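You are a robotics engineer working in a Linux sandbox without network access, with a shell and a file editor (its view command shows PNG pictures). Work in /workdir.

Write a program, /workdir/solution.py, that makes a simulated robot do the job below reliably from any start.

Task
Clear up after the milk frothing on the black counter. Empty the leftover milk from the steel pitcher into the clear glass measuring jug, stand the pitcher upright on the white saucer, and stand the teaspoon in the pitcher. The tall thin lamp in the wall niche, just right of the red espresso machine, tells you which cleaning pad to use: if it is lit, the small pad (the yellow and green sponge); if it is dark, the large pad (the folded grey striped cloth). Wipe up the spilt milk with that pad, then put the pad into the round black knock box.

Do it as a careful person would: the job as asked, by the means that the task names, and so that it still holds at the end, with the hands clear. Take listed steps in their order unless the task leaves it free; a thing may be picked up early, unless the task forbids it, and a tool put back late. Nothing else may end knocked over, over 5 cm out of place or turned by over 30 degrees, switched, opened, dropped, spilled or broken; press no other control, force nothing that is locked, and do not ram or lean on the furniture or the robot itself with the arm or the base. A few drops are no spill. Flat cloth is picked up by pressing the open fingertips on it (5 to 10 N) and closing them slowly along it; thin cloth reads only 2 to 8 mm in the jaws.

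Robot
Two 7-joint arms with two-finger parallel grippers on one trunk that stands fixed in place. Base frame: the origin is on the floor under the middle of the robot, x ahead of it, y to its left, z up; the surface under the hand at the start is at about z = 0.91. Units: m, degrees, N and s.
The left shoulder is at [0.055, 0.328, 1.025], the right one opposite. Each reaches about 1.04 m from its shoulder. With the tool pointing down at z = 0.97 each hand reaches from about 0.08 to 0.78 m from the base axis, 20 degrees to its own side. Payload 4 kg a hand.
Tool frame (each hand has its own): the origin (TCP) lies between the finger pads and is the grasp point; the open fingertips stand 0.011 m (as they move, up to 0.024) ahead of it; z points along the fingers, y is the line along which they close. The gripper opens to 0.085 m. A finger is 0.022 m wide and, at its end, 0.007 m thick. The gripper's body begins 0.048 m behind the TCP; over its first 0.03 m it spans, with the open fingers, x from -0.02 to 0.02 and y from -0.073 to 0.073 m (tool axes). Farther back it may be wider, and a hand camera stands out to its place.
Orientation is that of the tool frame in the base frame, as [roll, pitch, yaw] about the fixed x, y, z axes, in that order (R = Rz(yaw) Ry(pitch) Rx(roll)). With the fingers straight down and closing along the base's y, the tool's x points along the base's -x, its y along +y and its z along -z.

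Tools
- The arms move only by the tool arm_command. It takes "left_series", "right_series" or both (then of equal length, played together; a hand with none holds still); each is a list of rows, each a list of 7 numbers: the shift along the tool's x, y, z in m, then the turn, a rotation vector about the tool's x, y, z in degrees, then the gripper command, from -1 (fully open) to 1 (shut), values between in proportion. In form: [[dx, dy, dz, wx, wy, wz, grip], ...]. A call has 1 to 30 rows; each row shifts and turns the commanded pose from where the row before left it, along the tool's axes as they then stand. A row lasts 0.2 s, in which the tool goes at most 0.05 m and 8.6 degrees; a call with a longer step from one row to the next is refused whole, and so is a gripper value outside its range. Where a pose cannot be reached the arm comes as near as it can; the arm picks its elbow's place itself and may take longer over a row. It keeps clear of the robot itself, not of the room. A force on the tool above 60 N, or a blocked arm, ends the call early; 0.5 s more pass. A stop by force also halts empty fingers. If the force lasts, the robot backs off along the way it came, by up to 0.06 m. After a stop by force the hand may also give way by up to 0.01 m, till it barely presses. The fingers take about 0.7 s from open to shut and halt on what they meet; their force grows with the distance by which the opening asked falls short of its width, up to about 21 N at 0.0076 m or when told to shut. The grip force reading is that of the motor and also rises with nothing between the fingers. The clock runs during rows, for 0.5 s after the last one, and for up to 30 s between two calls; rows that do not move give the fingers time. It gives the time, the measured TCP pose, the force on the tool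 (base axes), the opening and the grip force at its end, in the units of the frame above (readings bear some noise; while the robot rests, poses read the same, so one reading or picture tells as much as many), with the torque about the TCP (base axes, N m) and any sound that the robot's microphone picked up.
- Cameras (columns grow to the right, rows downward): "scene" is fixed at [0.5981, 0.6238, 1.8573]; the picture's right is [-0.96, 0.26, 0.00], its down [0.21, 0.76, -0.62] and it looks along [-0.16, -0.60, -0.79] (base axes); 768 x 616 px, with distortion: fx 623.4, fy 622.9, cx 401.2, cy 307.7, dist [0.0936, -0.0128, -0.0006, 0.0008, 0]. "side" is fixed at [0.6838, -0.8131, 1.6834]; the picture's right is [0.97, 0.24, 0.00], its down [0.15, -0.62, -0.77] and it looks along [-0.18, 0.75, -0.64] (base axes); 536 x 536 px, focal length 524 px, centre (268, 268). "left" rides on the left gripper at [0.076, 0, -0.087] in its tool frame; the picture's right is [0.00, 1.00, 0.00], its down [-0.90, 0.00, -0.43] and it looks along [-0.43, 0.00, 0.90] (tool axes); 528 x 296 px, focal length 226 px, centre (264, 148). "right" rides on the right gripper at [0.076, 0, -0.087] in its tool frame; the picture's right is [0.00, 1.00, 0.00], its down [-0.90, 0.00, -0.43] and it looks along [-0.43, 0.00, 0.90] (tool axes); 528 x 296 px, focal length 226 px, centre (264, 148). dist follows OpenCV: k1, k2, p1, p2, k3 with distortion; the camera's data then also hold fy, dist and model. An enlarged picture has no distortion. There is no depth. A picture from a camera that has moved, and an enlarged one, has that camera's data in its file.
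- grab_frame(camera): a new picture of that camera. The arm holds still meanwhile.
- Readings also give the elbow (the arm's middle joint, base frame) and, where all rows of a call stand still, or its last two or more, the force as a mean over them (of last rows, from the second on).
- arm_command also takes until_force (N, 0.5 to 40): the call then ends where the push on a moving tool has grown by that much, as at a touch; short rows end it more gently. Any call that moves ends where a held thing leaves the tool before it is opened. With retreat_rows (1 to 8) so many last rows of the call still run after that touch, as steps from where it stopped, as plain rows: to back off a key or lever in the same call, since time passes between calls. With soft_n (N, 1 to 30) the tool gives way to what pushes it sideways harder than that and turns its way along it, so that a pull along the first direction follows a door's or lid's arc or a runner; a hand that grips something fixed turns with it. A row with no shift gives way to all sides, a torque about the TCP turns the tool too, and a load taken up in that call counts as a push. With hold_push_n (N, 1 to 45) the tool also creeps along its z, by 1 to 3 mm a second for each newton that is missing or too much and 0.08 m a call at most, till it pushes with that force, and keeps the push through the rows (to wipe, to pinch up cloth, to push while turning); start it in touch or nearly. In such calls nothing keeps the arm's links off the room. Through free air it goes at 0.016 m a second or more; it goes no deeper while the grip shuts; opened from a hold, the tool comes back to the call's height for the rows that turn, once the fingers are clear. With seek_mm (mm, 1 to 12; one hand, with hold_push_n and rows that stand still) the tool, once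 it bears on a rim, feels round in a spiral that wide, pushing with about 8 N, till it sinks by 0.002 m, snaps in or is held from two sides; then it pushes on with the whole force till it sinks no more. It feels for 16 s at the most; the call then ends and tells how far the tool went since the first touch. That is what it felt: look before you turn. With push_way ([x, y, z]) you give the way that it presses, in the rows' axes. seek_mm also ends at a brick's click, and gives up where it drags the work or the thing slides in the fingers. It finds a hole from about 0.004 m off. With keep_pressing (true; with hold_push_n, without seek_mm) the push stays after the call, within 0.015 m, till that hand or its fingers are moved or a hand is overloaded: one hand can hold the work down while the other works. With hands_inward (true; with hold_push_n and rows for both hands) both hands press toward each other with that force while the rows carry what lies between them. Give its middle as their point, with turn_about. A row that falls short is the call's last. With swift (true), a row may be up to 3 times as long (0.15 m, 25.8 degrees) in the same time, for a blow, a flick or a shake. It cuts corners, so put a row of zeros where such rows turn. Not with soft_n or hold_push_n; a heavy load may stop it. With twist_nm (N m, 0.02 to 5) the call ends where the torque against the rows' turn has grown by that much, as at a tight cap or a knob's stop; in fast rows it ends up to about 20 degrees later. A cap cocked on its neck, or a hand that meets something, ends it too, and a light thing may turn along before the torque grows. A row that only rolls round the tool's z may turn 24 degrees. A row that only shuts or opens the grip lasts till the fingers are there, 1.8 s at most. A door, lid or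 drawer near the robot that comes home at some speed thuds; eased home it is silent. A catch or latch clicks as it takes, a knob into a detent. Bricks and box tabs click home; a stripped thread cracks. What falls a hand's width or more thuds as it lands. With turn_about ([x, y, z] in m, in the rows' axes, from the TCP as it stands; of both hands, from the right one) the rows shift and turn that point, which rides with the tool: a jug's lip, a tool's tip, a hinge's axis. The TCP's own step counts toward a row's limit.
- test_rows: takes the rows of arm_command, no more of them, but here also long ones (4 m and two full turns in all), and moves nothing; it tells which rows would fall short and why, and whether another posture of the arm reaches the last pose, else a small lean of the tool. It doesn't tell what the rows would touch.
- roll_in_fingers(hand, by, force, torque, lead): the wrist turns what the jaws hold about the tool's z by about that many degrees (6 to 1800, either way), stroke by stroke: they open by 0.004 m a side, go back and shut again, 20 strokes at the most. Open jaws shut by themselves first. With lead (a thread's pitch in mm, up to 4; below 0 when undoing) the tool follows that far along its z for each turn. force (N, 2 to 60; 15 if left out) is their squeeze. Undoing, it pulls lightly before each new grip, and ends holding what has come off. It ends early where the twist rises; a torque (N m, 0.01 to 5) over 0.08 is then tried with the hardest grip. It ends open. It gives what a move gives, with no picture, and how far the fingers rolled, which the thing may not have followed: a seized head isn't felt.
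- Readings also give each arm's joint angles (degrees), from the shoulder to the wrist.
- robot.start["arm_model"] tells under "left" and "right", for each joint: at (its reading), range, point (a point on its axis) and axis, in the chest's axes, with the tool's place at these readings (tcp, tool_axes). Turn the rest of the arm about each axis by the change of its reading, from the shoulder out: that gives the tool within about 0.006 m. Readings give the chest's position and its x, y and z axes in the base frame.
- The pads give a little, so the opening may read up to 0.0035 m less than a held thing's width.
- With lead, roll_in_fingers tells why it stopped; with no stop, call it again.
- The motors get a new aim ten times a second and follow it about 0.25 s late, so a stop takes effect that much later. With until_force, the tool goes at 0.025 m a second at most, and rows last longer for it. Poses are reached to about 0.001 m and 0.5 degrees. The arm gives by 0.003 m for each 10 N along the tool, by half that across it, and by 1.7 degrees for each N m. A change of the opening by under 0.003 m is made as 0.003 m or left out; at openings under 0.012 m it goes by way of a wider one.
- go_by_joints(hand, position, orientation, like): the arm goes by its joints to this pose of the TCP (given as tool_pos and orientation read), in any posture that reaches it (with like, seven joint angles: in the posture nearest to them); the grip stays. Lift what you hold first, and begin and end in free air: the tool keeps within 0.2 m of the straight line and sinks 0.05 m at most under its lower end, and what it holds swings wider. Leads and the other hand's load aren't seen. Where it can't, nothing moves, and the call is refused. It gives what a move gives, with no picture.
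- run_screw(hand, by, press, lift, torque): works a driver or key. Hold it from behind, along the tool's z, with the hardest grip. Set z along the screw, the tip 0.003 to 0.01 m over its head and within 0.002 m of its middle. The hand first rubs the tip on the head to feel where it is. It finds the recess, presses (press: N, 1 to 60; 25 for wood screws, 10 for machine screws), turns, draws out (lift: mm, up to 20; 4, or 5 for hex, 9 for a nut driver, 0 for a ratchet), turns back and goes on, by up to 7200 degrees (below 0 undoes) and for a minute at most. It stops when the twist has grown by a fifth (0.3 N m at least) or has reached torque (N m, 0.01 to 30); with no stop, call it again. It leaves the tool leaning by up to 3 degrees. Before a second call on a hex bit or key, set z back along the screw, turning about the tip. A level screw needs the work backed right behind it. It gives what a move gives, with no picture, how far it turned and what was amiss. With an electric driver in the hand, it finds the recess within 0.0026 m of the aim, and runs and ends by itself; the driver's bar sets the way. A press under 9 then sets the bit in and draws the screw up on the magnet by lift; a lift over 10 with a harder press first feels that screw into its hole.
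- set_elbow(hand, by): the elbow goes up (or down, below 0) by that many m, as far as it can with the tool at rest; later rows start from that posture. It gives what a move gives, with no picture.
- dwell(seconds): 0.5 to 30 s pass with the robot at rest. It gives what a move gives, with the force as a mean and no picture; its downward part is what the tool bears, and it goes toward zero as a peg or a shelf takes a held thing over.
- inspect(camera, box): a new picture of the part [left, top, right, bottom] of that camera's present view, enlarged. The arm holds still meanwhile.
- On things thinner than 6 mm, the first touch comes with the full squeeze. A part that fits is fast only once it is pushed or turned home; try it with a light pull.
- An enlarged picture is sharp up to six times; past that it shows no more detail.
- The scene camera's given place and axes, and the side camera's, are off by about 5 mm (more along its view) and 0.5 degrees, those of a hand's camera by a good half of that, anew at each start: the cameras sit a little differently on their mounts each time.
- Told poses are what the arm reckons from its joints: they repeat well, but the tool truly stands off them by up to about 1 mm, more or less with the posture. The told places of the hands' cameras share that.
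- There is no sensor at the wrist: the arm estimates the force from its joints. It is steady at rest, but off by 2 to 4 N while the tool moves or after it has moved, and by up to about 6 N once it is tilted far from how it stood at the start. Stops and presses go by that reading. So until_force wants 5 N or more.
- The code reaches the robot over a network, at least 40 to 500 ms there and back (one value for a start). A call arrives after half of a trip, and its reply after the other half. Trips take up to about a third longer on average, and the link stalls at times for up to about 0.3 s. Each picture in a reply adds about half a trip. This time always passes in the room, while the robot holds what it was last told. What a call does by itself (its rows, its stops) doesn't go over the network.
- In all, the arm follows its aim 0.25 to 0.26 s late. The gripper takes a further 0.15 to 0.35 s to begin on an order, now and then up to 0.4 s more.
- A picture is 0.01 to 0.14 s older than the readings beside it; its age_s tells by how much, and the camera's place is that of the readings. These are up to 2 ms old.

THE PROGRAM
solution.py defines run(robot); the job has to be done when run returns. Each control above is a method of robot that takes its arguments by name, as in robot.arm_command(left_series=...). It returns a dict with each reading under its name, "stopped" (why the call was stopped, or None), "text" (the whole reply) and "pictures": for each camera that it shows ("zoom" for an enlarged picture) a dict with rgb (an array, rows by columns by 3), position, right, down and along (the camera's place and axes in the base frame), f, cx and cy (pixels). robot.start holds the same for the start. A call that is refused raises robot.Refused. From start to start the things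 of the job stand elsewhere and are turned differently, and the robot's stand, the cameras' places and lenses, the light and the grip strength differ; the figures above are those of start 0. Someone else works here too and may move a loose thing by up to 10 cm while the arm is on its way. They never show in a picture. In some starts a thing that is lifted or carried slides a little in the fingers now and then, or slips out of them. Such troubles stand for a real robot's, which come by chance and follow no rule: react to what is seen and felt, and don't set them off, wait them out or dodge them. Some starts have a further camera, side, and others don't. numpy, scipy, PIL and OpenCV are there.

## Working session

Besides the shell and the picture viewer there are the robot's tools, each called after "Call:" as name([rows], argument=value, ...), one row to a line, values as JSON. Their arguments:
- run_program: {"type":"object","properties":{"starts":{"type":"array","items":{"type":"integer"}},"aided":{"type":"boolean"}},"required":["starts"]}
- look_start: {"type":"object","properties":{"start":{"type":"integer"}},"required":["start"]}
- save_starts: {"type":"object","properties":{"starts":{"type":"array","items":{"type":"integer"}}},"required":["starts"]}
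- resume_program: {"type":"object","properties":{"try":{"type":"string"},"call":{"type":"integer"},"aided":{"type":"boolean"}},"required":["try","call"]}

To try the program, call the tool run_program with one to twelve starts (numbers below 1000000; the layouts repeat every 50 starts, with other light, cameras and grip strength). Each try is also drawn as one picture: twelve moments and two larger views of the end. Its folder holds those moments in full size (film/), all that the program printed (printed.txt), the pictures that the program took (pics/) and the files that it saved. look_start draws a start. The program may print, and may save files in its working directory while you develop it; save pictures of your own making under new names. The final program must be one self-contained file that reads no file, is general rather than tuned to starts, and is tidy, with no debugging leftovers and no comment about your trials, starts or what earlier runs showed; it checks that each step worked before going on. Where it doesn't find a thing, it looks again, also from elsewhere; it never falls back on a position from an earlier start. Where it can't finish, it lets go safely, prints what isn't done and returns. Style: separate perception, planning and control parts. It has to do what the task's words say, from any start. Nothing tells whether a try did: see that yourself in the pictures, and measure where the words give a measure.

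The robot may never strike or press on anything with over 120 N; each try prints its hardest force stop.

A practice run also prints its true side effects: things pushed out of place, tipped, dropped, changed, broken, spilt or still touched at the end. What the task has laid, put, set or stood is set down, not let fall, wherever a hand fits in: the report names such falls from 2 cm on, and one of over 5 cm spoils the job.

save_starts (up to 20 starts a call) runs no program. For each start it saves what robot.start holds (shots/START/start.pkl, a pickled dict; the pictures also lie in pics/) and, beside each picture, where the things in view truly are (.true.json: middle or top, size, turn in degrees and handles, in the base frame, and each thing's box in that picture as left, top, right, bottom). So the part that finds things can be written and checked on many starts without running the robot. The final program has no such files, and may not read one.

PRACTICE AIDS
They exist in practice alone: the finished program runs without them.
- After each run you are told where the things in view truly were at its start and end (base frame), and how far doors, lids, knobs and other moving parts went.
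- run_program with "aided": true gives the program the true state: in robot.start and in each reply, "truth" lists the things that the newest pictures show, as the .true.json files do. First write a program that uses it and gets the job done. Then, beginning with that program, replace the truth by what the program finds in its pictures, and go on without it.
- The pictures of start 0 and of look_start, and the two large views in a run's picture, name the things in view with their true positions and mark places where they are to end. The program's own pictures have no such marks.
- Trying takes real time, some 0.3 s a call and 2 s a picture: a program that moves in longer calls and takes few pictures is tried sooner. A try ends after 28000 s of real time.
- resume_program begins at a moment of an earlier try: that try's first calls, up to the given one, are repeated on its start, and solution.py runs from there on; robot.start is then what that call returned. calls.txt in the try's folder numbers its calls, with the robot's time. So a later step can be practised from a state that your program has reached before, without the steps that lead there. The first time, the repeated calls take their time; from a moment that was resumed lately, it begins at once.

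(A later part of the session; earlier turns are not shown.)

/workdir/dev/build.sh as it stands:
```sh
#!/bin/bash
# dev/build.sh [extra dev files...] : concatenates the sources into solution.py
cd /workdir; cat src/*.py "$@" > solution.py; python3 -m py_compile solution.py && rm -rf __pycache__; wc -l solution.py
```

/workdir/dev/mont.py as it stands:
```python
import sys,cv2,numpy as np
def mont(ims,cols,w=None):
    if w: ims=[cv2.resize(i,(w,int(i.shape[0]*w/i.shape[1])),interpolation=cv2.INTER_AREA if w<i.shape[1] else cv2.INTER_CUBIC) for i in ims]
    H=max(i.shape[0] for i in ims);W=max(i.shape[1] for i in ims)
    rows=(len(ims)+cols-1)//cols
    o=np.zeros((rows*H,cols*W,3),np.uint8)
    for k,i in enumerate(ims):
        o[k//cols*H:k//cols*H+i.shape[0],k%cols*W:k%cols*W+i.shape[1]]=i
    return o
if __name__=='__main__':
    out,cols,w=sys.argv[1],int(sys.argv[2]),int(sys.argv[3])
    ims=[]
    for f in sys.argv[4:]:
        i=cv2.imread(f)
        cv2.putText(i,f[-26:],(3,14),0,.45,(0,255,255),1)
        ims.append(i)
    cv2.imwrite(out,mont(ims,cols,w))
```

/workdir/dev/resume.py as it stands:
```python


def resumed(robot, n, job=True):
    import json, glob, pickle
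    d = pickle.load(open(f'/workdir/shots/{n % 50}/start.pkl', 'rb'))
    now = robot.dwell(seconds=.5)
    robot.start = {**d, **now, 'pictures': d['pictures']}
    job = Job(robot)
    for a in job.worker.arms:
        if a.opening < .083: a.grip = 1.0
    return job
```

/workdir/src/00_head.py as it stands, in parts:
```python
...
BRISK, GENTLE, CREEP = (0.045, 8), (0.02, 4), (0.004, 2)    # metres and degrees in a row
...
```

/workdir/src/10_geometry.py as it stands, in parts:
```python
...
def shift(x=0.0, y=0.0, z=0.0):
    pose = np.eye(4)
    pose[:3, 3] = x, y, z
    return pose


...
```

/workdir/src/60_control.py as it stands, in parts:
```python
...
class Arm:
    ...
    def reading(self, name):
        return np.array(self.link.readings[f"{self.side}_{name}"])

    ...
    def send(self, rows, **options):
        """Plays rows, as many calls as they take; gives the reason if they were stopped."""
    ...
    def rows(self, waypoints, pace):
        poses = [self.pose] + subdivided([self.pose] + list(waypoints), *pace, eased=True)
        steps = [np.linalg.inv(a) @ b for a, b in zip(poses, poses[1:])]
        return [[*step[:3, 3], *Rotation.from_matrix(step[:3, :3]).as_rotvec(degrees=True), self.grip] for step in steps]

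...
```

```bash
cd /workdir && ls runs | tail -20 && ls runs/019_start4 runs/019_start4/film && cat runs/019_start4/log.txt | cut -c1-260 | head -70; cat runs/019_start4/printed.txt
```

```text
015_start1
015_start11
015_start12
015_start13
015_start2
015_start21
015_start3
015_start32
015_start5
015_start6
015_start7
015_start8
016_start11
016_start13
016_start4
017_start4
018_start4
019_start11
019_start13
019_start4
runs/019_start4:
calls.txt
film
film.png
log.txt
pics
printed.txt
solution.py
views.pkl

runs/019_start4/film:
00_0s.png
01_30s.png
02_51s.png
03_78s.png
04_97s.png
05_118s.png
06_140s.png
07_178s.png
08_205s.png
09_242s.png
10_265s.png
11_298s.png
STEP look_round #0
  PLAN left cost 0.20/0.00 hd 25 dsc 45 cam -0.7 [0.45 0.27 1.28] [ 38  -9   0  88  40  80 117]
#1 3/6 go_ l   [0.4495, 0.2697, 1.2798] F [-1.0, -1.9, -1.7] o 0.0851 0.1 [0, 0, 0, 0, 0, 0, 0]  
  PLAN left cost 0.35/0.00 hd -15 dsc 45 cam 0.7 [0.4  0.37 1.33] [-37 -18   0  85 -34  83  47]
#4 6/14 go_ l   [0.3977, 0.3409, 1.2471] F [0.7, -1.9, -0.6] o 0.0851 0.0 [2, 0, 1, 0, 0, 0, -1]  
#5 8/21 go_ l   [0.3997, 0.3697, 1.3306] F [0.8, -0.7, 0.0] o 0.0851 0.0 [3, 0, 2, 0, 1, -1, -1]  
  PLAN right cost 0.44/0.00 hd 15 dsc 45 cam 0.7 [ 0.4  -0.37  1.33] [-37 -18   0  85 -34  83  47]
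#6 14/33 go_ r   [0.3998, -0.3696, 1.3301] F [-1.8, 0.4, 2.5] o 0.0851 0.0 [4, 0, 2, 0, 1, -1, -1]  
  SURVEY pitcher 0.613 -0.036 -82 s0.63 err 0 1 0
  SURVEY jug 0.819 -0.001 7 s0.32 err 3 1 -0
  SURVEY knock box 0.757 0.283 13 s0.72 err 0 2 0
  SURVEY saucer 0.790 -0.358 0 s0.94 err -0 2 0
  SURVEY spoon 0.399 -0.234 -176 s0.66 err -0 1 1
  SURVEY sponge 0.590 0.218 78 s0.72 err -0 0 1
  SURVEY cloth 0.481 0.431 104 s0.70 err -1 0 0
STEP empty_pitcher #14
  PLAN right cost 1.02/0.00 hd 8 dsc 14 cam 1.0 [ 0.617 -0.036  0.975] [ 53  33   0 134 -48 -67  10]
TROUBLE go_by_joints was refused: it found no way there; nothing moved
#16 30/77 go_ r   [0.6292, -0.4121, 1.3004] F [-2.5, 2.0, 3.2] o 0.0851 0.0 [-5, 0, -4, 0, -3, 1, 3]  
TROUBLE go_by_joints was refused: it found no way there; nothing moved
#18 32/83 go_ r   [0.6472, -0.4304, 1.2618] F [0.1, 1.6, 5.2] o 0.0851 0.1 [-10, 0, -11, 0, 0, 0, 0]  
TROUBLE go_by_joints was refused: it found no way there; nothing moved
#20 34/86 go_ r   [0.6313, -0.4315, 1.2553] F [0.1, 1.3, 4.5] o 0.0851 0.1 [-2, 0, -2, 0, 0, 0, 0]  
#21 36/90 go_ r   [0.5982, -0.4205, 1.2676] F [-0.1, 2.8, 3.0] o 0.0851 0.1 [-2, 0, -2, 0, 0, 0, 1]  
#22 37/94 go_ r   [0.5353, -0.0462, 0.9952] F [-1.6, 0.8, 4.4] o 0.0851 0.1 [0, 0, 0, 0, 0, 0, 0]  
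  SIGHT #23-29 pitcher 0.613 -0.037 -82 s0.71 err 0 0 -0
#30 42/114 arm r 3  [0.5366, -0.0485, 0.9955] F [-2.4, 1.3, 5.1] o 0.0851 0.0   
#31 44/118 arm r 7  [0.6181, -0.0361, 0.9744] F [-3.5, 1.0, 4.1] o 0.0851 0.1   
#32 46/123 arm r 5  [0.6177, -0.0362, 0.9756] F [-2.8, 2.8, 6.9] o 0.0752 26.6   
  HOLD pitcher centre in own axes [-17.  -0.  48.] {'yaw': -81.0, 'tilt': 0, 'foot_top_z': [0.91, 1.007]}
#33 49/136 arm r 9  [0.6176, -0.0364, 1.0752] F [-3.1, 1.0, 2.7] o 0.0227 1.2  stopped in row 7 (right hand): the held thing left the tool; the commanded pose is now the measured one 
TROUBLE stopped in row 7 (right hand): the held thing left the tool; the commanded pose is now the measured one
#34 51/162 arm r 3  [0.6177, -0.0361, 1.0754] F [-2.0, 2.2, 4.4] o 0.0848 0.0   
#35 52/178 arm r 4  [0.6171, -0.0366, 1.1144] F [-3.4, 0.0, 3.7] o 0.0848 0.2   
  PLAN right cost 0.53/0.00 hd 15 dsc 45 cam 0.7 [ 0.4  -0.37  1.33] [-37 -18   0  85 -34  83  47]
#36 59/219 go_ r   [0.3997, -0.3693, 1.3302] F [0.0, 0.7, 3.9] o 0.0848 0.0 [4, 0, 2, 0, 1, -1, -1]  
  SIGHT #41-46 pitcher NONE
  PLAN left cost 0.31/0.00 hd 0 dsc 55 cam 0.6 [0.395 0.25  1.131] [-26 -23 -30 115 -11  51  -1]
#47 73/321 go_ l   [0.395, 0.2492, 1.1313] F [-0.2, -2.0, -0.4] o 0.0851 0.0 [1, 0, 0, 0, 0, 0, -1]  
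  SIGHT #48-53 pitcher NONE
  PLAN left cost 0.26/0.00 hd -15 dsc 45 cam 0.7 [0.4  0.37 1.33] [-37 -18   0  85 -34  83  47]
#54 82/371 go_ l   [0.3999, 0.3692, 1.3301] F [-0.2, -2.8, -1.5] o 0.0851 0.1 [3, 0, 2, 0, 2, -1, -1]  
  PLAN right cost 0.23/0.00 hd 50 dsc 55 cam 0.6 [ 0.45  -0.419  1.131] [-39   6   0  94 -36  81  96]
#55 85/382 go_ r   [0.4497, -0.4179, 1.1311] F [-2.8, 0.1, 3.0] o 0.0848 0.0 [5, 0, 5, 1, 0, 0, 0]  
  SIGHT #56-62 pitcher NONE
  PLAN right cost 0.26/0.00 hd 15 dsc 45 cam 0.7 [ 0.4  -0.37  1.33] [-37 -18   0  85 -34  83  47]
#63 94/425 go_ r   [0.3999, -0.3695, 1.3304] F [-1.7, 0.3, 2.3] o 0.0848 0.0 [2, 0, 1, 0, 1, 0, -1]  
  PLAN left cost 0.22/0.00 hd -50 dsc 55 cam 0.6 [0.45  0.369 1.131] [-32   2   0  99 -36  77  90]
#64 98/434 go_ l   [0.4503, 0.3682, 1.1316] F [1.8, -0.5, -0.4] o 0.0851 0.1 [3, 0, 4, 0, 0, 0, 0]  
  SIGHT #65-71 pitcher NONE
  PLAN left cost 0.24/0.00 hd -15 dsc 45 cam 0.7 [0.4  0.37 1.33] [-37 -18   0  85 -34  83  47]
#72 106/481 go_ l   [0.3999, 0.3702, 1.3302] F [0.3, -1.9, -0.5] o 0.0851 0.0 [0, 0, 0, 0, 0, 0, 0]  
  PLAN right cost 0.28/0.00 hd 0 dsc 55 cam 0.6 [ 0.395 -0.3    1.131] [ 10 -21   0 117   8  50 -14]
#73 110/496 go_ r   [0.3946, -0.2994, 1.1313] F [-0.6, -0.5, 4.1] o 0.0848 0.1 [-1, 0, -1, 0, 0, 0, 0]  
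  SIGHT #74-80 pitcher NONE
  PLAN right cost 0.27/0.00 hd 15 dsc 45 cam 0.7 [ 0.4  -0.37  1.33] [ 41 -28  30  85   9  74   8]
#81 118/530 go_ r   [0.4003, -0.3701, 1.3306] F [-0.7, 0.9, 3.0] o 0.0848 0.1 [1, 0, 0, 0, 0, 0, 0]  
TROUBLE the pitcher is not to be seen
  SIGHT #86-91 pitcher NONE
  PLAN left cost 0.32/0.00 hd 0 dsc 55 cam 0.6 [0.395 0.25  1.131] [-26 -23 -30 115 -11  51  -1]
#92 131/598 go_ l   [0.3947, 0.2498, 1.1315] F [-0.7, -0.6, -0.4] o 0.0851 0.1 [1, 0, 1, 0, 0, 0, 0]  
  SIGHT #93-98 pitcher NONE
  PLAN left cost 0.26/0.00 hd -15 dsc 45 cam 0.7 [0.4  0.37 1.33] [-37 -18   0  85 -34  83  47]
#99 140/634 go_ l   [0.4, 0.37, 1.3298] F [-0.1, -1.9, 1.2] o 0.0851 0.0 [3, 0, 2, 0, 1, -1, -1]  
  PLAN right cost 0.37/0.00 hd 50 dsc 55 cam 0.6 [ 0.45  -0.419  1.131] [-39   6   0  94 -36  81  96]
#100 145/652 go_ r   [0.4502, -0.4186, 1.1316] F [-2.4, 0.9, 2.8] o 0.0848 0.0 [3, 0, 3, 0, 0, 0, 0]  
  SIGHT #101-107 pitcher NONE
  PLAN right cost 0.26/0.00 hd 15 dsc 45 cam 0.7 [ 0.4  -0.37  1.33] [-37 -18   0  85 -34  83  47]
#108 154/693 go_ r   [0.3994, -0.3698, 1.3301] F [-0.9, 1.1, 0.6] o 0.0848 0.2 [3, 0, 1, 0, 1, -1, -1]  
  PLAN left cost 0.21/0.00 hd -50 dsc 55 cam 0.6 [0.45  0.369 1.131] [-32   2   0  99 -36  77  90]
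empty_pitcher: stopped in row 7 (right hand): the held thing left the tool; the commanded pose is now the measured one
empty_pitcher: the pitcher is not to be seen
empty_pitcher: the pitcher is not to be seen
empty_pitcher: the pitcher is not to be seen
empty_pitcher: the pitcher is not to be seen
Not done: empty the pitcher into the jug; stand the pitcher on the saucer; stand the teaspoon in the pitcher; wipe up the spilt milk; put the pad into the knock box
```

```bash
cd /workdir && cat runs/019_start11/log.txt | cut -c1-220
```

```text
STEP look_round #0
  PLAN left cost 0.37/0.00 hd 25 dsc 45 cam -0.7 [0.45 0.27 1.28] [ -1 -10 -30  87  32  74 124]
#1 4/9 go_ l   [0.4499, 0.27, 1.2795] F [1.1, -2.5, -1.4] o 0.0851 0.1 [1, 0, 1, 0, 0, 0, 0]  
  PLAN left cost 0.36/0.00 hd -15 dsc 45 cam 0.7 [0.4  0.37 1.33] [-37 -18   0  85 -34  83  47]
#4 9/21 go_ l   [0.3999, 0.3701, 1.3299] F [0.4, -2.1, -0.7] o 0.0851 0.1 [3, 0, 1, 0, 1, -1, -1]  
  PLAN right cost 0.52/0.00 hd 15 dsc 45 cam 0.7 [ 0.4  -0.37  1.33] [-37 -18   0  85 -34  83  47]
#5 15/34 go_ r   [0.4001, -0.3705, 1.3301] F [0.5, 4.0, 1.7] o 0.0851 0.1 [3, 0, 2, 0, 1, -1, -1]  
  SURVEY pitcher 0.555 -0.514 -26 s0.64 err -0 -1 1
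  SURVEY jug 0.620 -0.132 105 s0.38 err 1 -1 -1
  SURVEY knock box 0.750 0.082 91 s0.72 err -0 -0 1
  SURVEY saucer 0.697 -0.338 0 s0.95 err -0 -1 0
  SURVEY spoon 0.367 -0.270 -75 s0.67 err -1 -1 -0
  SURVEY sponge 0.548 0.315 20 s0.73 err 1 1 -0
  SURVEY cloth 0.431 0.380 103 s0.75 err -1 -1 -0
STEP empty_pitcher #13
  PLAN right cost 0.52/0.00 hd 64 dsc 14 cam 1.0 [ 0.557 -0.51   0.975] [-71  62 -30  65 -41  94 122]
#14 27/73 go_ r   [0.4627, -0.4118, 1.2608] F [0.7, 2.8, 2.5] o 0.0851 0.1 [3, 0, 2, 0, 0, 0, 0]  
#15 29/76 go_ r   [0.5144, -0.4776, 1.1748] F [0.5, 4.1, 1.1] o 0.0851 0.1 [0, 0, 1, 0, 0, 0, 1]  
#16 31/79 go_ r   [0.5272, -0.5415, 1.175] F [0.0, 3.9, 2.1] o 0.0851 0.1 [0, 0, -1, 0, 1, 0, 0]  
#17 33/84 go_ r   [0.5213, -0.5841, 0.995] F [1.3, 6.5, 2.4] o 0.0851 0.1 [0, 0, 0, -1, 0, 0, 0]  
  SIGHT #18-23 pitcher 0.555 -0.514 -27 s0.61 err -1 -1 0
#24 37/100 arm r 3  [0.5198, -0.584, 0.9954] F [0.5, 6.2, 3.1] o 0.0851 0.1   
#25 40/105 arm r 7  [0.5574, -0.5096, 0.9755] F [0.6, 5.5, 2.4] o 0.0851 0.1   
#26 42/110 arm r 5  [0.5571, -0.5097, 0.9758] F [-0.6, 5.1, 1.6] o 0.0756 22.0   
  HOLD pitcher centre in own axes [-16.   1.  48.] {'yaw': -27.0, 'tilt': 0, 'foot_top_z': [0.91, 1.007]}
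#27 44/116 arm r 9  [0.5576, -0.51, 1.1143] F [-0.4, 4.7, 1.4] o 0.0756 22.4   
  HOLD pitcher centre in own axes [-16.   2.  49.] {'yaw': -27.0, 'tilt': 0, 'foot_top_z': [1.048, 1.146]}
  PLAN right cost 0.46/0.00 hd 77 dsc 14 cam 1.0 [ 0.569 -0.113  1.123] [-30  31 -30 100 -73  64 124]
#28 47/124 go_ r   [0.5728, -0.1138, 1.1279] F [1.1, 4.8, 0.7] o 0.0756 22.1 [0, 0, 0, 0, 0, 0, 0]  
  SIGHT #29-35 jug 0.619 -0.132 106 s0.40 err -0 -0 0
  HOLD pitcher centre in own axes [-16.   1.  49.] {'yaw': -15.0, 'tilt': 0, 'foot_top_z': [1.062, 1.159]}
#36 53/149 arm r 10  [0.5626, -0.1128, 1.1141] F [-1.3, 3.4, -2.9] o 0.0756 21.5   
#37 58/175 arm r 24  [0.5716, -0.1151, 1.1144] F [1.1, 5.7, -2.2] o 0.0756 21.8   
#38 64/235 arm r 24  [0.6022, -0.1223, 1.1198] F [-0.8, 5.3, 0.0] o 0.0756 21.5   
#39 66/242 dwe r   [0.6022, -0.1223, 1.12] F [-0.8, 5.3, 0.0] o 0.0756 21.5   
#40 70/250 arm r 16  [0.5659, -0.1138, 1.113] F [0.2, 2.7, -0.5] o 0.0756 21.9   
#41 74/261 arm r 16  [0.5714, -0.1147, 1.1285] F [0.7, 3.9, 0.3] o 0.0756 22.5   
  HOLD pitcher centre in own axes [-16.   1.  49.] {'yaw': -14.0, 'tilt': 1, 'foot_top_z': [1.063, 1.161]}
STEP stand_pitcher #41
  PLAN right cost 0.43/0.00 hd 30 dsc 14 cam 1.0 [ 0.701 -0.335  0.997] [ -22   27    0  109 -109   54  138]
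#42 76/265 go_ r   [0.6518, -0.2013, 1.1364] F [1.0, 5.9, 1.3] o 0.0756 21.5 [0, 0, 0, 0, 0, 0, 0]  
#43 78/271 go_ r   [0.701, -0.3361, 1.0964] F [0.0, 3.8, 1.6] o 0.0756 21.7 [0, 0, 1, 0, 0, 1, 0]  
  SIGHT #44-48 saucer 0.697 -0.337 0 s0.86 err 0 0 0
  HOLD pitcher centre in own axes [-16.   2.  49.] {'yaw': -60.0, 'tilt': 0, 'foot_top_z': [1.031, 1.129]}
#49 82/293 arm r 7  [0.7017, -0.3335, 1.0047] F [-1.2, 5.8, 2.2] o 0.0756 22.2   
#50 85/301 arm r 15 {'until_force': 6.0} [0.701, -0.3336, 0.9897] F [-1.0, 4.5, 3.4] o 0.0756 21.6  stopped in row 10 (right hand): the force on the tool changed by as much as was asked; the commanded pose now lies on th
  HOLD pitcher centre in own axes [-16.   1.  48.] {'yaw': -61.0, 'tilt': 0, 'foot_top_z': [0.923, 1.021]}
#51 87/307 arm r 5  [0.701, -0.3336, 0.9899] F [-0.2, 5.4, 3.1] o 0.0851 0.1   
#52 89/312 arm r 7  [0.6293, -0.3742, 1.0092] F [1.2, 4.4, 3.5] o 0.0851 0.0   
#53 90/314 arm r 3  [0.6293, -0.3742, 1.0092] F [1.2, 4.4, 3.6] o 0.0851 0.0   
  SIGHT #54-59 pitcher 0.698 -0.339 -60 s0.53 err 0 -2 1
STEP stand_spoon #59
  PLAN right cost 0.50/0.00 hd -75 dsc 70 cam -0.3 [ 0.36  -0.24   0.936] [ 37   6   0 106  19  77  62]
#60 99/346 go_ r   [0.4722, -0.7731, 1.268] F [-2.0, 2.7, 1.7] o 0.0851 0.0 [0, 0, 0, 0, 0, 0, 0]  
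#61 104/355 go_ r   [0.4829, -0.227, 1.0664] F [3.0, 2.4, 1.5] o 0.0851 0.0 [0, 0, 0, 0, 0, 0, 0]  
#62 108/365 go_ r   [0.3554, -0.226, 1.0339] F [-0.2, -1.1, -1.2] o 0.0851 0.1 [3, 0, 3, 0, 0, 0, 0]  
  SIGHT #63-69 spoon 0.368 -0.270 -75 s0.65 err -0 -1 -0
#70 113/386 arm r 3  [0.3571, -0.2282, 1.034] F [0.1, -3.1, -0.8] o 0.0851 0.0   
#71 115/389 arm r 3  [0.357, -0.2281, 1.034] F [0.1, -3.0, -0.8] o 0.0297 0.1   
#72 117/393 arm r 7  [0.3592, -0.2404, 0.9426] F [0.4, -1.2, -0.3] o 0.0297 0.1   
#73 119/396 arm r 7 {'until_force': 6.0} [0.3593, -0.2405, 0.936] F [1.3, -2.2, 0.1] o 0.03 0.6  stopped in row 5 (right hand): the force on the tool changed by as much as was asked; the commanded pose now lies on the ro
#74 120/398 arm r 3  [0.3596, -0.2401, 0.9374] F [1.7, -0.6, -0.5] o 0.0297 0.2   
#75 122/402 arm r 5  [0.3596, -0.2401, 0.9373] F [1.8, -0.5, -0.4] o 0.0079 21.7   
  HOLD spoon centre in own axes [-1.  1.  7.] {'yaw': -75.0, 'tilt': 0, 'foot_top_z': [0.91, 0.924]}
#76 125/408 arm r 8  [0.3592, -0.2397, 1.0475] F [-1.2, -1.3, -1.5] o 0.0079 22.1   
  HOLD spoon centre in own axes [-1.  1.  7.] {'yaw': -75.0, 'tilt': 0, 'foot_top_z': [1.02, 1.035]}
  PLAN right cost 0.63/0.08 hd 60 dsc 36 cam 0.8 [ 0.696 -0.342  1.037] [-23  36   0  57 -54  82  88]
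#77 127/415 go_ r   [0.4964, -0.1912, 1.1475] F [1.0, 1.1, -1.0] o 0.0079 21.8 [1, 0, 2, 0, -1, 0, 1]  
#78 130/421 go_ r   [0.7024, -0.3307, 1.1668] F [1.1, 3.4, 1.2] o 0.0079 21.9 [-1, 0, -2, 0, 1, -1, 0]  
  SIGHT #79-84 pitcher 0.698 -0.339 -60 s0.54 err -0 -2 1
  HOLD spoon centre in own axes [-2.  0.  7.] {'yaw': -121.0, 'tilt': 74, 'foot_top_z': [1.064, 1.202]}
#85 134/442 arm r 4  [0.7018, -0.3325, 1.1481] F [0.5, 4.2, 0.7] o 0.0079 21.9   
#86 141/459 arm r 30 {'until_force': 6.0} [0.6969, -0.341, 1.0387] F [2.3, 3.4, 1.7] o 0.0079 21.8   
  HOLD spoon centre in own axes [-1.  1.  7.] {'yaw': -119.0, 'tilt': 74, 'foot_top_z': [0.935, 1.073]}
#87 143/463 arm r 5  [0.6969, -0.341, 1.0386] F [2.2, 3.5, 1.9] o 0.0248 0.1   
#88 145/466 arm r 6  [0.6723, -0.3844, 1.0945] F [1.3, 4.7, 1.0] o 0.0248 0.0   
#89 146/470 arm r 3  [0.6722, -0.3836, 1.0945] F [1.4, 4.5, 1.3] o 0.0848 0.1   
  PLAN right cost 0.28/0.00 hd 15 dsc 45 cam 0.7 [ 0.4  -0.37  1.33] [-37 -18   0  85 -34  83  47]
#90 150/475 go_ r   [0.4, -0.3696, 1.3303] F [1.0, 3.0, 2.3] o 0.0848 0.1 [4, 0, 2, 0, 1, -1, -1]  
  SIGHT #91-97 pitcher 0.698 -0.339 -61 s0.48 err 0 -2 0
STEP wipe_up #97
  PLAN left cost 0.92/0.40 hd 20 dsc 55 cam 0.6 [0.531 0.309 0.939] [ 17   3   0 117  36  36 -62]
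#102 162/513 go_ l   [0.5093, 0.301, 1.0312] F [0.9, -0.8, -0.3] o 0.0851 0.1 [-1, 0, -2, 0, 0, 0, 0]  
  SIGHT #103-109 sponge 0.548 0.315 19 s0.70 err 1 1 -0
#110 166/527 arm l 3  [0.5094, 0.3013, 1.0315] F [0.8, -1.8, 0.7] o 0.0851 0.0   
#111 168/532 arm l 7  [0.5306, 0.3079, 0.9381] F [0.3, -0.7, -0.3] o 0.0851 0.1   
#112 171/545 arm l 5  [0.5307, 0.3075, 0.9412] F [-1.4, -1.4, 5.3] o 0.034 10.6   
  HOLD sponge centre in own axes [ 1. -1. 16.] [[45, -32, 3], [45, 30, 4], [-39, 30, 5], [-39, -31, 5]]
#113 173/560 arm l 8  [0.531, 0.3105, 1.0463] F [0.1, -1.8, -2.3] o 0.0333 8.9   
  HOLD sponge centre in own axes [ 2. -1. 11.] [[46, -33, -1], [45, 31, -1], [-37, 30, 2], [-37, -33, 1]]
  PLAN left cost 0.30/0.00 hd -0 dsc 55 cam 0.6 [0.431 0.018 0.941] [ 58  13   0 108  42  47 -84]
#114 176/578 go_ l   [0.4301, 0.0171, 1.0212] F [1.1, -0.9, -0.9] o 0.0333 8.7 [-1, 0, -2, 0, 0, 0, 0]  
#115 178/586 arm l 6  [0.4312, 0.0178, 0.9529] F [0.0, -2.1, -0.5] o 0.0333 8.8   
#116 180/595 arm l 9 {'until_force': 6.0} [0.4313, 0.017, 0.9437] F [0.6, -1.7, 2.7] o 0.0337 9.8  stopped in row 6 (left hand): the force on the tool changed by as much as was asked; the commanded pose now lies on the r
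#117 186/627 arm l 29 {'hold_push_n': 6} [0.4288, 0.0182, 0.9401] F [-3.7, 0.4, 6.2] o 0.034 11.1   
#118 189/638 arm l 10  [0.432, 0.0177, 1.079] F [-0.1, -0.7, -1.2] o 0.0333 8.6   
  HOLD sponge centre in own axes [ 3. -1. 10.] [[45, -33, -3], [47, 29, 22], [-37, 30, 1], [-38, -32, 1]]
STEP bin_pad #125
  PLAN left cost 1.49/0.67 hd 1 dsc 35 cam -0.8 [0.765 0.083 1.033] [  0  42 -60  71 -93 -60 -72]
#126 195/674 go_ l   [0.5175, -0.2684, 1.2252] F [1.8, -2.5, 0.2] o 0.0327 7.9 [0, 0, 1, 0, 1, 0, -1]  
TROUBLE go_by_joints was refused: it found no way there; nothing moved
#128 199/695 go_ l   [0.7066, -0.1327, 1.2704] F [1.2, -3.3, 0.1] o 0.0327 7.8 [1, -1, 2, 0, 0, 1, -1]  
#129 202/713 go_ l   [0.7658, 0.0841, 1.1438] F [1.2, -3.4, -0.1] o 0.0327 8.1 [1, -1, 2, 0, -1, 1, 0]  
  SIGHT #130-135 knock box 0.750 0.081 90 s0.70 err -0 -1 0
  HOLD sponge centre in own axes [ 2. -1. 10.] [[33, 31, -5], [34, -34, -4], [36, -32, 25], [35, 29, 24]]
#136 206/741 arm l 4  [0.7648, 0.0827, 1.1215] F [1.0, -2.7, 0.1] o 0.0327 8.0   
#137 212/767 arm l 25 {'until_force': 6.0} [0.7653, 0.0831, 1.0338] F [1.2, -2.8, 0.0] o 0.0327 7.7   
  HOLD sponge centre in own axes [ 2. -1. 10.] [[33, 31, -5], [34, -34, -5], [36, -32, 25], [35, 29, 25]]
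#138 214/775 arm l 5  [0.7653, 0.0831, 1.0338] F [1.3, -2.8, 0.1] o 0.07 0.0   
#139 216/781 arm l 8  [0.7653, 0.0823, 1.1437] F [0.5, -2.3, -2.0] o 0.07 0.1   
#140 218/783 arm l 3  [0.7654, 0.0824, 1.1437] F [1.1, -2.4, -1.7] o 0.0851 0.1   
  PLAN left cost 0.58/0.00 hd -15 dsc 45 cam 0.7 [0.4  0.37 1.33] [-37 -18   0  85 -34  83  47]
#141 224/792 go_ l   [0.6152, 0.3792, 1.2432] F [3.2, -2.7, -1.2] o 0.0851 0.1 [-3, 0, -3, 0, 0, -1, 0]  
#142 228/798 go_ l   [0.3996, 0.3702, 1.3301] F [1.8, -3.8, -0.5] o 0.0851 0.1 [2, 0, 1, 0, 1, 0, 0]  
  SIGHT #143-149 knock box 0.750 0.082 90 s0.72 err 0 -0 0
END
```

```bash
cd /workdir && cat runs/016_start4/log.txt | cut -c1-230 | head -90; echo; cat runs/019_start4/calls.txt | head -40 | cut -c1-200
```

```text
STEP look_round #0
  PLAN left cost 0.20/0.00 hd 25 dsc 45 cam -0.7 [0.45 0.27 1.28] [ 38  -9   0  88  40  80 117]
#1 3/5 go_ l   [0.4495, 0.2697, 1.2798] F [-1.0, -1.9, -1.7] o 0.0851 0.1 [0, 0, 0, 0, 0, 0, 0]  
  PLAN left cost 0.35/0.00 hd -15 dsc 45 cam 0.7 [0.4  0.37 1.33] [-37 -18   0  85 -34  83  47]
#4 6/11 go_ l   [0.3977, 0.3409, 1.2471] F [0.7, -1.9, -0.6] o 0.0851 0.0 [2, 0, 1, 0, 0, 0, -1]  
#5 8/16 go_ l   [0.3997, 0.3697, 1.3306] F [0.8, -0.7, 0.0] o 0.0851 0.0 [3, 0, 2, 0, 1, -1, -1]  
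  PLAN right cost 0.44/0.00 hd 15 dsc 45 cam 0.7 [ 0.4  -0.37  1.33] [-37 -18   0  85 -34  83  47]
#6 14/25 go_ r   [0.3998, -0.3696, 1.3301] F [-1.8, 0.4, 2.5] o 0.0851 0.0 [4, 0, 2, 0, 1, -1, -1]  
  SURVEY pitcher 0.613 -0.036 -82 s0.63 err 0 1 0
  SURVEY jug 0.819 -0.001 7 s0.32 err 3 1 -0
  SURVEY knock box 0.757 0.283 13 s0.72 err 0 2 0
  SURVEY saucer 0.790 -0.358 0 s0.94 err -0 2 0
  SURVEY spoon 0.399 -0.234 -176 s0.66 err -0 1 1
  SURVEY sponge 0.590 0.218 78 s0.72 err -0 0 1
  SURVEY cloth 0.481 0.431 104 s0.71 err -1 0 0
STEP empty_pitcher #14
  PLAN right cost 0.77/0.15 hd 8 dsc 30 cam 0.9 [ 0.611 -0.037  0.973] [ 49  19   0 124 -68 -38  40]
#15 30/71 go_ r   [0.6101, -0.1728, 1.216] F [-2.9, -0.3, 4.2] o 0.0851 0.0 [-9, 0, -9, 0, 0, -1, 0]  
#16 34/77 go_ r   [0.538, -0.0463, 1.0159] F [-0.7, -0.3, 3.8] o 0.0851 0.1 [0, 0, 0, 0, -1, 0, 1]  
  SIGHT #17-22 pitcher 0.613 -0.037 -82 s0.68 err 1 0 0
#23 39/94 arm r 3  [0.539, -0.0476, 1.0149] F [-2.4, 1.0, 3.2] o 0.0851 0.1   
#24 41/98 arm r 7  [0.6118, -0.0373, 0.9735] F [-2.0, 1.5, 3.6] o 0.0851 0.2   
#25 43/102 arm r 5  [0.6117, -0.0375, 0.9737] F [-1.9, 1.3, 3.7] o 0.0768 27.1   
  HOLD pitcher centre in own axes [-17.  -1.  48.] {'yaw': -82.0, 'tilt': 0, 'foot_top_z': [0.91, 1.007]}
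#26 45/108 arm r 9  [0.611, -0.0372, 1.113] F [-1.8, 0.2, -0.3] o 0.0768 26.7   
  HOLD pitcher centre in own axes [-17.  -1.  48.] {'yaw': -82.0, 'tilt': 0, 'foot_top_z': [1.048, 1.146]}
  PLAN right cost 0.50/0.00 hd 51 dsc 29 cam 0.9 [0.779 0.037 1.121] [ 18  38   0  67 -54  30  64]
TROUBLE go_by_joints was refused: it found no way there; nothing moved
  PLAN right cost 0.99/0.00 hd 23 dsc 30 cam 0.9 [ 0.595 -0.101  0.982] [-25  20 -60 119 -56 -20  64]
#28 50/123 go_ r   [0.5949, -0.1006, 1.0815] F [-1.2, 1.7, 0.7] o 0.0768 26.4 [3, -1, 4, 0, 1, 1, -2]  
#29 52/133 arm r 7  [0.5944, -0.1001, 0.9899] F [-2.6, -0.5, 2.3] o 0.0768 27.1   
#30 55/138 arm r 15 {'until_force': 6.0} [0.5954, -0.101, 0.9736] F [-1.8, -0.2, 4.0] o 0.0768 27.2  stopped in row 9 (right hand): the force on the tool changed by as much as was asked; the commanded pose now lies on the row's li
  HOLD pitcher centre in own axes [-17.  -0.  48.] {'yaw': -67.0, 'tilt': 0, 'foot_top_z': [0.91, 1.007]}
#31 57/144 arm r 5  [0.5949, -0.1009, 0.9736] F [-2.5, -1.3, 3.6] o 0.0851 0.1   
#32 59/151 arm r 7  [0.5268, -0.1311, 1.015] F [-2.1, 0.0, 1.8] o 0.0851 0.1   
#33 60/154 arm r 3  [0.527, -0.131, 1.015] F [-2.0, 0.0, 1.8] o 0.0851 0.2   
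  PLAN right cost 0.51/0.00 hd 15 dsc 45 cam 0.7 [ 0.4  -0.37  1.33] [-37 -18   0  85 -34  83  47]
#34 62/161 go_ r   [0.5675, -0.131, 1.1542] F [-3.6, 1.0, 3.0] o 0.0851 0.0 [-2, 0, -2, 0, -4, 0, 4]  
#35 67/177 go_ r   [0.3998, -0.3701, 1.3298] F [-0.5, 1.1, 2.5] o 0.0851 0.1 [4, 0, 2, 0, 2, -1, -2]  
  PLAN right cost 1.42/0.75 hd 11 dsc 38 cam 0.8 [ 0.594 -0.1    0.973] [ 10  11 -30 126 -78 -26  63]
#40 75/206 go_ r   [0.5852, -0.1837, 1.2406] F [-2.9, -1.8, 3.6] o 0.0851 0.1 [-4, 0, -4, 0, -1, 0, 1]  
#41 79/217 go_ r   [0.5289, -0.1133, 1.0256] F [-0.8, 0.7, 5.6] o 0.0851 0.0 [3, -1, 4, 0, 0, 1, 0]  
  SIGHT #42-47 pitcher 0.597 -0.099 -67 s0.57 err 1 -0 0
#48 84/239 arm r 3  [0.5296, -0.1122, 1.0259] F [-1.5, -0.6, 4.8] o 0.0851 0.0   
#49 86/245 arm r 7  [0.595, -0.1002, 0.9732] F [-3.1, -0.9, 3.8] o 0.0851 0.1   
#50 88/251 arm r 5  [0.5949, -0.1002, 0.973] F [-1.7, 0.5, 3.2] o 0.076 27.0   
  HOLD pitcher centre in own axes [-17.  -1.  48.] {'yaw': -67.0, 'tilt': 0, 'foot_top_z': [0.91, 1.007]}
#51 90/257 arm r 10  [0.596, -0.1004, 1.1129] F [-2.3, 0.8, -0.4] o 0.076 26.8   
  HOLD pitcher centre in own axes [-17.  -2.  48.] {'yaw': -67.0, 'tilt': 0, 'foot_top_z': [1.049, 1.146]}
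  PLAN right cost 0.65/0.00 hd 26 dsc 39 cam 0.8 [0.79  0.046 1.12 ] [ 44  41  30  57 -18  34  -2]
TROUBLE go_by_joints was refused: it found no way there; nothing moved
  PLAN right cost 0.36/0.00 hd 11 dsc 38 cam 0.8 [ 0.594 -0.101  0.981] [   7   13  -30  110 -106  -24   97]
#53 93/266 go_ r   [0.5939, -0.1012, 1.0808] F [-1.5, -0.2, 1.0] o 0.076 26.6 [0, 0, 0, 0, 0, 0, 0]  
#54 95/274 arm r 7  [0.5949, -0.1004, 0.9892] F [-2.5, 1.5, 0.9] o 0.076 26.8   
#55 97/280 arm r 15 {'until_force': 6.0} [0.5946, -0.1001, 0.9732] F [-2.3, -0.3, 4.5] o 0.076 27.3  stopped in row 9 (right hand): the force on the tool changed by as much as was asked; the commanded pose now lies on the row's li
  HOLD pitcher centre in own axes [-17.  -2.  48.] {'yaw': -67.0, 'tilt': 0, 'foot_top_z': [0.91, 1.007]}
#56 99/285 arm r 5  [0.5946, -0.1001, 0.9732] F [-2.3, -0.3, 4.8] o 0.0851 0.1   
#57 101/290 arm r 7  [0.5286, -0.113, 1.0257] F [-0.5, -0.4, 2.4] o 0.0851 0.0   
#58 102/294 arm r 3  [0.5284, -0.113, 1.0258] F [-0.4, -0.2, 2.2] o 0.0851 0.0   
  PLAN right cost 0.47/0.00 hd 15 dsc 45 cam 0.7 [ 0.4  -0.37  1.33] [-37 -18   0  85 -34  83  47]
#59 106/304 go_ r   [0.585, -0.1907, 1.2419] F [-2.7, 1.7, 2.5] o 0.0851 0.1 [4, 0, 3, 0, 1, 0, -2]  
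#60 109/315 go_ r   [0.3997, -0.3703, 1.3302] F [-0.6, 0.0, 2.6] o 0.0851 0.1 [3, 0, 2, 0, 1, -1, -1]  
  PLAN right cost 1.42/0.75 hd 11 dsc 38 cam 0.8 [ 0.594 -0.1    0.973] [ 10  11 -30 126 -78 -26  63]
#65 117/345 go_ r   [0.5855, -0.1852, 1.2402] F [-2.2, 0.2, 3.8] o 0.0851 0.0 [-1, 0, -1, 0, -1, 0, 1]  
#66 121/357 go_ r   [0.5287, -0.1133, 1.0254] F [-1.2, -1.4, 4.4] o 0.0851 0.1 [2, 0, 2, 0, -1, 0, 0]  
  SIGHT #67-72 pitcher 0.596 -0.099 -67 s0.65 err 2 -0 0
#73 126/380 arm r 3  [0.529, -0.1126, 1.026] F [-0.3, 1.0, 3.1] o 0.0851 0.0   
#74 128/385 arm r 7  [0.5952, -0.0997, 0.9728] F [-2.2, 0.6, 3.9] o 0.0851 0.1   
#75 130/390 arm r 5  [0.5951, -0.0999, 0.9733] F [-2.9, 0.9, 4.7] o 0.076 26.7   
  HOLD pitcher centre in own axes [-17.  -2.  48.] {'yaw': -67.0, 'tilt': 0, 'foot_top_z': [0.91, 1.007]}
#76 132/404 arm r 9  [0.5941, -0.0985, 1.0965] F [-0.5, 0.3, 2.6] o 0.0173 0.0  stopped in row 8 (right hand): the held thing left the tool; the commanded pose is now the measured one 
TROUBLE stopped in row 8 (right hand): the held thing left the tool; the commanded pose is now the measured one
#77 134/419 arm r 3  [0.5943, -0.0984, 1.0965] F [-1.3, -0.2, 2.8] o 0.0851 0.1   
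#78 135/425 arm r 3  [0.5948, -0.0998, 1.1127] F [-1.4, 0.9, 2.6] o 0.0851 0.0   
  PLAN right cost 0.47/0.00 hd 15 dsc 45 cam 0.7 [ 0.4  -0.37  1.33] [-37 -18   0  85 -34  83  47]
#79 139/445 go_ r   [0.6183, -0.1841, 1.3841] F [-2.0, 1.3, 5.0] o 0.0851 0.1 [4, 0, 4, 0, 0, -1, 0]  
#80 142/460 go_ r   [0.4002, -0.3701, 1.3305] F [-1.4, 1.0, 4.5] o 0.0851 0.1 [4, 0, 2, 0, 2, -1, -2]  
  SIGHT #85-91 pitcher NONE
  PLAN left cost 0.31/0.00 hd 0 dsc 55 cam 0.6 [0.395 0.25  1.131] [-26 -23 -30 115 -11  51  -1]
#92 154/549 go_ l   [0.3949, 0.2496, 1.1311] F [-2.2, -1.8, 0.4] o 0.0851 0.0 [1, 0, 1, 0, 1, 0, -1]  
  SIGHT #93-99 pitcher NONE
  PLAN left cost 0.26/0.00 hd -15 dsc 45 cam 0.7 [0.4  0.37 1.33] [-37 -18   0  85 -34  83  47]
#100 163/596 go_ l   [0.3999, 0.3701, 1.3297] F [0.1, -0.9, -1.1] o 0.0851 0.1 [3, 0, 2, 0, 1, -1, -1]  
  PLAN right cost 0.24/0.00 hd 50 dsc 55 cam 0.6 [ 0.45  -0.419  1.131] [-39   6   0  94 -36  81  96]
#101 166/604 go_ r   [0.4501, -0.4185, 1.1312] F [-0.6, 0.0, 2.8] o 0.0851 0.0 [4, 0, 4, 0, 0, 0, 0]  
  SIGHT #102-108 pitcher NONE
  PLAN right cost 0.26/0.00 hd 15 dsc 45 cam 0.7 [ 0.4  -0.37  1.33] [-37 -18   0  85 -34  83  47]
#109 174/635 go_ r   [0.3999, -0.3697, 1.3303] F [-2.0, -1.0, 2.6] o 0.0851 0.1 [1, 0, 1, 0, 1, -1, -1]  
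  PLAN left cost 0.22/0.00 hd -50 dsc 55 cam 0.6 [0.45  0.369 1.131] [-32   2   0  99 -36  77  90]
#110 177/641 go_ l   [0.4504, 0.3686, 1.1312] F [0.8, -0.7, -0.1] o 0.0851 0.0 [3, 0, 3, 0, 0, 0, 0]  

1 2.7 s go_by_joints
2 2.8 s grab_frame
3 2.9 s inspect
4 5.5 s go_by_joints
5 8.1 s go_by_joints
6 14.0 s go_by_joints
7 14.1 s grab_frame
8 14.2 s grab_frame
9 14.3 s grab_frame
10 14.4 s grab_frame
11 23.5 s grab_frame
12 23.6 s grab_frame
13 23.7 s grab_frame
14 23.8 s grab_frame
15 29.6 s go_by_joints
16 32.2 s go_by_joints
17 33.9 s go_by_joints
18 35.6 s go_by_joints
19 37.4 s go_by_joints
20 37.5 s grab_frame
21 37.6 s grab_frame
22 37.7 s grab_frame
23 37.8 s grab_frame
24 40.9 s inspect
25 41.0 s inspect
26 41.2 s inspect
27 42.5 s arm_command
28 44.5 s arm_command
29 46.4 s arm_command
30 48.6 s arm_command
31 50.9 s arm_command
32 52.3 s arm_command
33 59.3 s go_by_joints
34 59.4 s grab_frame
35 59.5 s grab_frame
36 59.6 s grab_frame
37 59.7 s grab_frame
38 63.6 s grab_frame
39 63.7 s grab_frame
40 63.8 s grab_frame
```

View /workdir/runs/019_start4/film/02_51s.png

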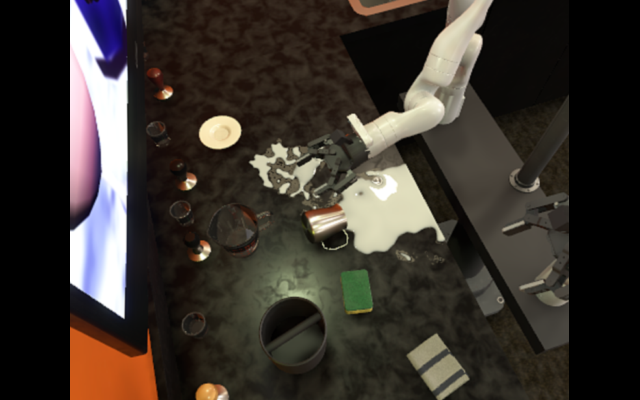

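```bash
cd /workdir && ls runs/017_start4/film runs/018_start4/film; cat dev/e5.py dev/e6.py; cat runs/018_start4/printed.txt | cut -c1-200 | head -40; tail -5 runs/018_start4/calls.txt
```

```text
runs/017_start4/film:
00_0s.png
01_6s.png
02_14s.png
03_14s.png
04_25s.png
05_30s.png
06_38s.png
07_43s.png
08_48s.png
09_48s.png
10_54s.png
11_54s.png

runs/018_start4/film:
00_43s.png
01_50s.png
02_62s.png
03_67s.png
04_75s.png
05_88s.png
06_94s.png
07_109s.png
08_117s.png
09_124s.png
10_138s.png
11_141s.png
def run(robot):
    job = resumed(robot, 4); a = job.worker.right; k = a.kinematics
    q0 = a.joints; goal = np.radians([18, 38, 0, 67, -54, 30, 64]); print(np.degrees(q0).round())
    up = np.linalg.inv(a.pose)[:3, 2]
    def info(qa, qb):
        P = [k.forward(q)[0] for q in np.linspace(qa, qb, 11)]
        return 'tilt %.0f zmin %.3f' % (max(np.degrees(np.arccos(min(1, p[2, :3] @ up))) for p in P), min(p[2, 3] for p in P))
    def attempt(tag, q, like=True):
        pose = k.forward(q)[0]; qa = a.joints
        kw = dict(hand='right', position=pose[:3, 3].tolist(), orientation=Rotation.from_matrix(pose[:3, :3]).as_euler('xyz', degrees=True).tolist())
        if like: kw['like'] = np.degrees(q).tolist()
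        try:
            r = a.link.call('go_by_joints', **kw); print(tag, 'ok', pose[:3, 3].round(3), info(qa, q), np.degrees(a.joints - q).round(), r['time']); return True
        except Trouble as t:
            print(tag, 'REFUSED', pose[:3, 3].round(3), info(qa, q)); return False
    def raised(q, dz):
        p = k.forward(q)[0]; return k.follow(q, subdivided([p, shift(z=dz) @ p], .02, 5))[-1]
    attempt('same', goal)
    for dz in (.02, .05, .1, .15):
        if attempt('raised %.2f' % dz, raised(goal, dz)):
            attempt('  down', goal) and attempt('  up', raised(goal, dz)); attempt('  back', q0); break
    for f in (.25, .5, .75, 1):
        attempt('part %.2f' % f, q0 + f * (goal - q0))
def run(robot):
    job = resumed(robot, 4); a = job.worker.right; P0 = a.pose
    def show(tag):
        r = robot.grab_frame(camera='right'); t = [x for x in r['truth'] if x['name'] == 'milk pitcher']
        print(tag, a.link.readings['time'], a.reading('tool_pos'), a.opening, a.reading('grasp_force'), t and (t[0]['centre'], t[0]['yaw'], t[0]['tilt'], t[0]['foot_top_z']), a.link.readings['stopped'])
    show('start')
    for z in (.01, .02, .04, .06, .08, .1, .12, .14):
        st = a.send(a.rows([shift(z=z) @ P0], GENTLE)); show(z)
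        if st: break
start 130.4 [ 0.5956 -0.0996  0.9729] 0.0765 26.0 ([0.589, -0.084, 0.958], -66.0, 0, [0.91, 1.007]) None
0.01 131.7 [ 0.595  -0.0989  0.983 ] 0.0765 26.7 ([0.588, -0.083, 0.969], -66.0, 0, [0.92, 1.017]) None
0.02 132.9 [ 0.5961 -0.0995  0.9927] 0.0765 26.8 ([0.589, -0.084, 0.978], -66.0, 0, [0.93, 1.027]) None
0.04 134.4 [ 0.5957 -0.1002  1.0137] 0.0765 27.0 ([0.589, -0.085, 0.999], -66.0, 0, [0.95, 1.047]) None
0.06 135.6 [ 0.595  -0.0989  1.0322] 0.0765 26.9 ([0.588, -0.083, 1.018], -66.0, 0, [0.969, 1.066]) None
0.08 137.1 [ 0.5965 -0.1003  1.0535] 0.0765 27.1 ([0.589, -0.085, 1.038], -66.0, 0, [0.99, 1.087]) None
0.1 138.3 [ 0.5949 -0.0998  1.0732] 0.0765 26.4 ([0.588, -0.084, 1.058], -66.0, 0, [1.01, 1.107]) None
0.12 139.6 [ 0.5954 -0.0986  1.0925] 0.0765 26.8 ([0.588, -0.083, 1.078], -66.0, 0, [1.029, 1.126]) None
0.14 141.0 [ 0.596  -0.1008  1.1126] 0.0765 27.2 ([0.589, -0.085, 1.098], -66.0, 0, [1.049, 1.146]) None
87 138.4 s grab_frame
88 139.6 s arm_command
89 139.6 s grab_frame
90 141.0 s arm_command
91 141.1 s grab_frame
```

```bash
cd /workdir && cat > dev/e7.py <<'EOF'
def run(robot):
    job = resumed(robot, 4); a = job.worker.right; P0 = a.pose
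    def show(tag):
        r = robot.grab_frame(camera='right'); robot.grab_frame(camera='side'); t = [x for x in r['truth'] if x['name'] == 'milk pitcher']
        print(tag, a.link.readings['time'], a.reading('tool_pos'), a.opening, a.reading('grasp_force'), a.reading('force'), t and (t[0]['centre'], t[0]['yaw'], t[0]['tilt'], t[0]['foot_top_z']), a.link.readings['stopped'])
    show('start')
    for k in range(3):
        st = a.send(a.rows([shift(z=.14) @ P0], GENTLE)); show('up')
        if st: break
        st = a.send(a.rows([shift(z=.0005) @ P0], GENTLE)); show('down')
        if st: break
EOF
dev/build.sh dev/resume.py dev/e7.py
```

```text
1618 solution.py
```

Call:
resume_program(try="019_start4", call=29, aided=true)

```text
start 4: the program ran to its end; ended at 50 s after 6 calls; force stops 0; side effects: pitcher tipped; spilled 25 ml or g; pitcher is still touched; sponge was laid on the spill, not wiped over it; something was spilt; picture: runs/020_start4/film.png
truly, at the start (base frame, m): milk pitcher middle [0.61, -0.021, 0.958], turned -82.0 degrees; measuring jug middle [0.796, -0.004, 0.966], turned 7.0 degrees; saucer middle [0.79, -0.36, 0.919], turned 102.0 degrees; teaspoon middle [0.399, -0.235, 0.917], turned -177.0 degrees; sponge middle [0.59, 0.218, 0.926]; knock box middle [0.757, 0.281, 0.97], turned -77.0 degrees
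truly, at the end (base frame, m): milk pitcher middle [0.655, -0.032, 1.013], turned -173.0 degrees; measuring jug middle [0.796, -0.004, 0.966], turned 7.0 degrees; saucer middle [0.79, -0.36, 0.919], turned 102.0 degrees; teaspoon middle [0.399, -0.235, 0.917], turned -177.0 degrees; sponge middle [0.59, 0.218, 0.926]; knock box middle [0.757, 0.281, 0.97], turned -77.0 degrees; tamper middle [0.922, -0.015, 0.956], turned -90.0 degrees; tasting glass middle [0.936, -0.116, 0.94], turned -90.0 degrees; tamper middle [0.915, -0.229, 0.958], turned -90.0 degrees; tasting glass middle [0.958, 0.178, 0.94], turned -90.0 degrees; bar cloth middle [0.479, 0.431, 0.913], its own corners [[0.427, 0.475, 0.911], [0.425, 0.469, 0.913], [0.426, 0.468, 0.914], [0.429, 0.472, 0.917]], 28% lying open; right steam arm middle [0.764, 0.583, 1.205], turned to 0.0 degrees (shut 0.0, open 100.0)
truly, parts that move: right steam arm turns from 0 (shut) to 100 (open) degrees: 0 at the start, 0 to 0 on the way, 0 at the end
start 47.6 [ 0.6177 -0.0364  0.9754] 0.0752 26.6 [-0.1  0.1  6.9] ([0.609, -0.02, 0.958], -81.0, 0, [0.91, 1.007]) None
up 49.9 [ 0.6176 -0.037   1.0626] 0.0091 13.0 [-0.5  2.7  4. ] ([0.644, 0.002, 1.023], -165.0, 79, [0.949, 1.096]) stopped in row 7 (right hand): the held thing left the tool; the commanded pose is now the measured one
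```

```bash
cd /workdir && ls runs/020_start4/pics runs/020_start4/film && python3 - <<'EOF'
import cv2,glob,sys
sys.path.insert(0,'dev')
from mont import mont
fs=sorted(glob.glob('runs/020_start4/pics/*.png'))[-4:]
print(fs)
ims=[cv2.imread(f) for f in fs]
ims=[cv2.resize(i,(640,int(i.shape[0]*640/i.shape[1]))) for i in ims]
cv2.imwrite('dev/m.png',mont(ims,2))
EOF
```

```text
runs/020_start4/film:
00_0s.png
01_6s.png
02_6s.png
03_14s.png
04_23s.png
05_31s.png
06_31s.png
07_37s.png
08_43s.png
09_48s.png
10_48s.png
11_50s.png

runs/020_start4/pics:
039_right.json
039_right.png
040_side.json
040_side.png
042_right.json
042_right.png
043_side.json
043_side.png
['runs/020_start4/pics/039_right.png', 'runs/020_start4/pics/040_side.png', 'runs/020_start4/pics/042_right.png', 'runs/020_start4/pics/043_side.png']
```

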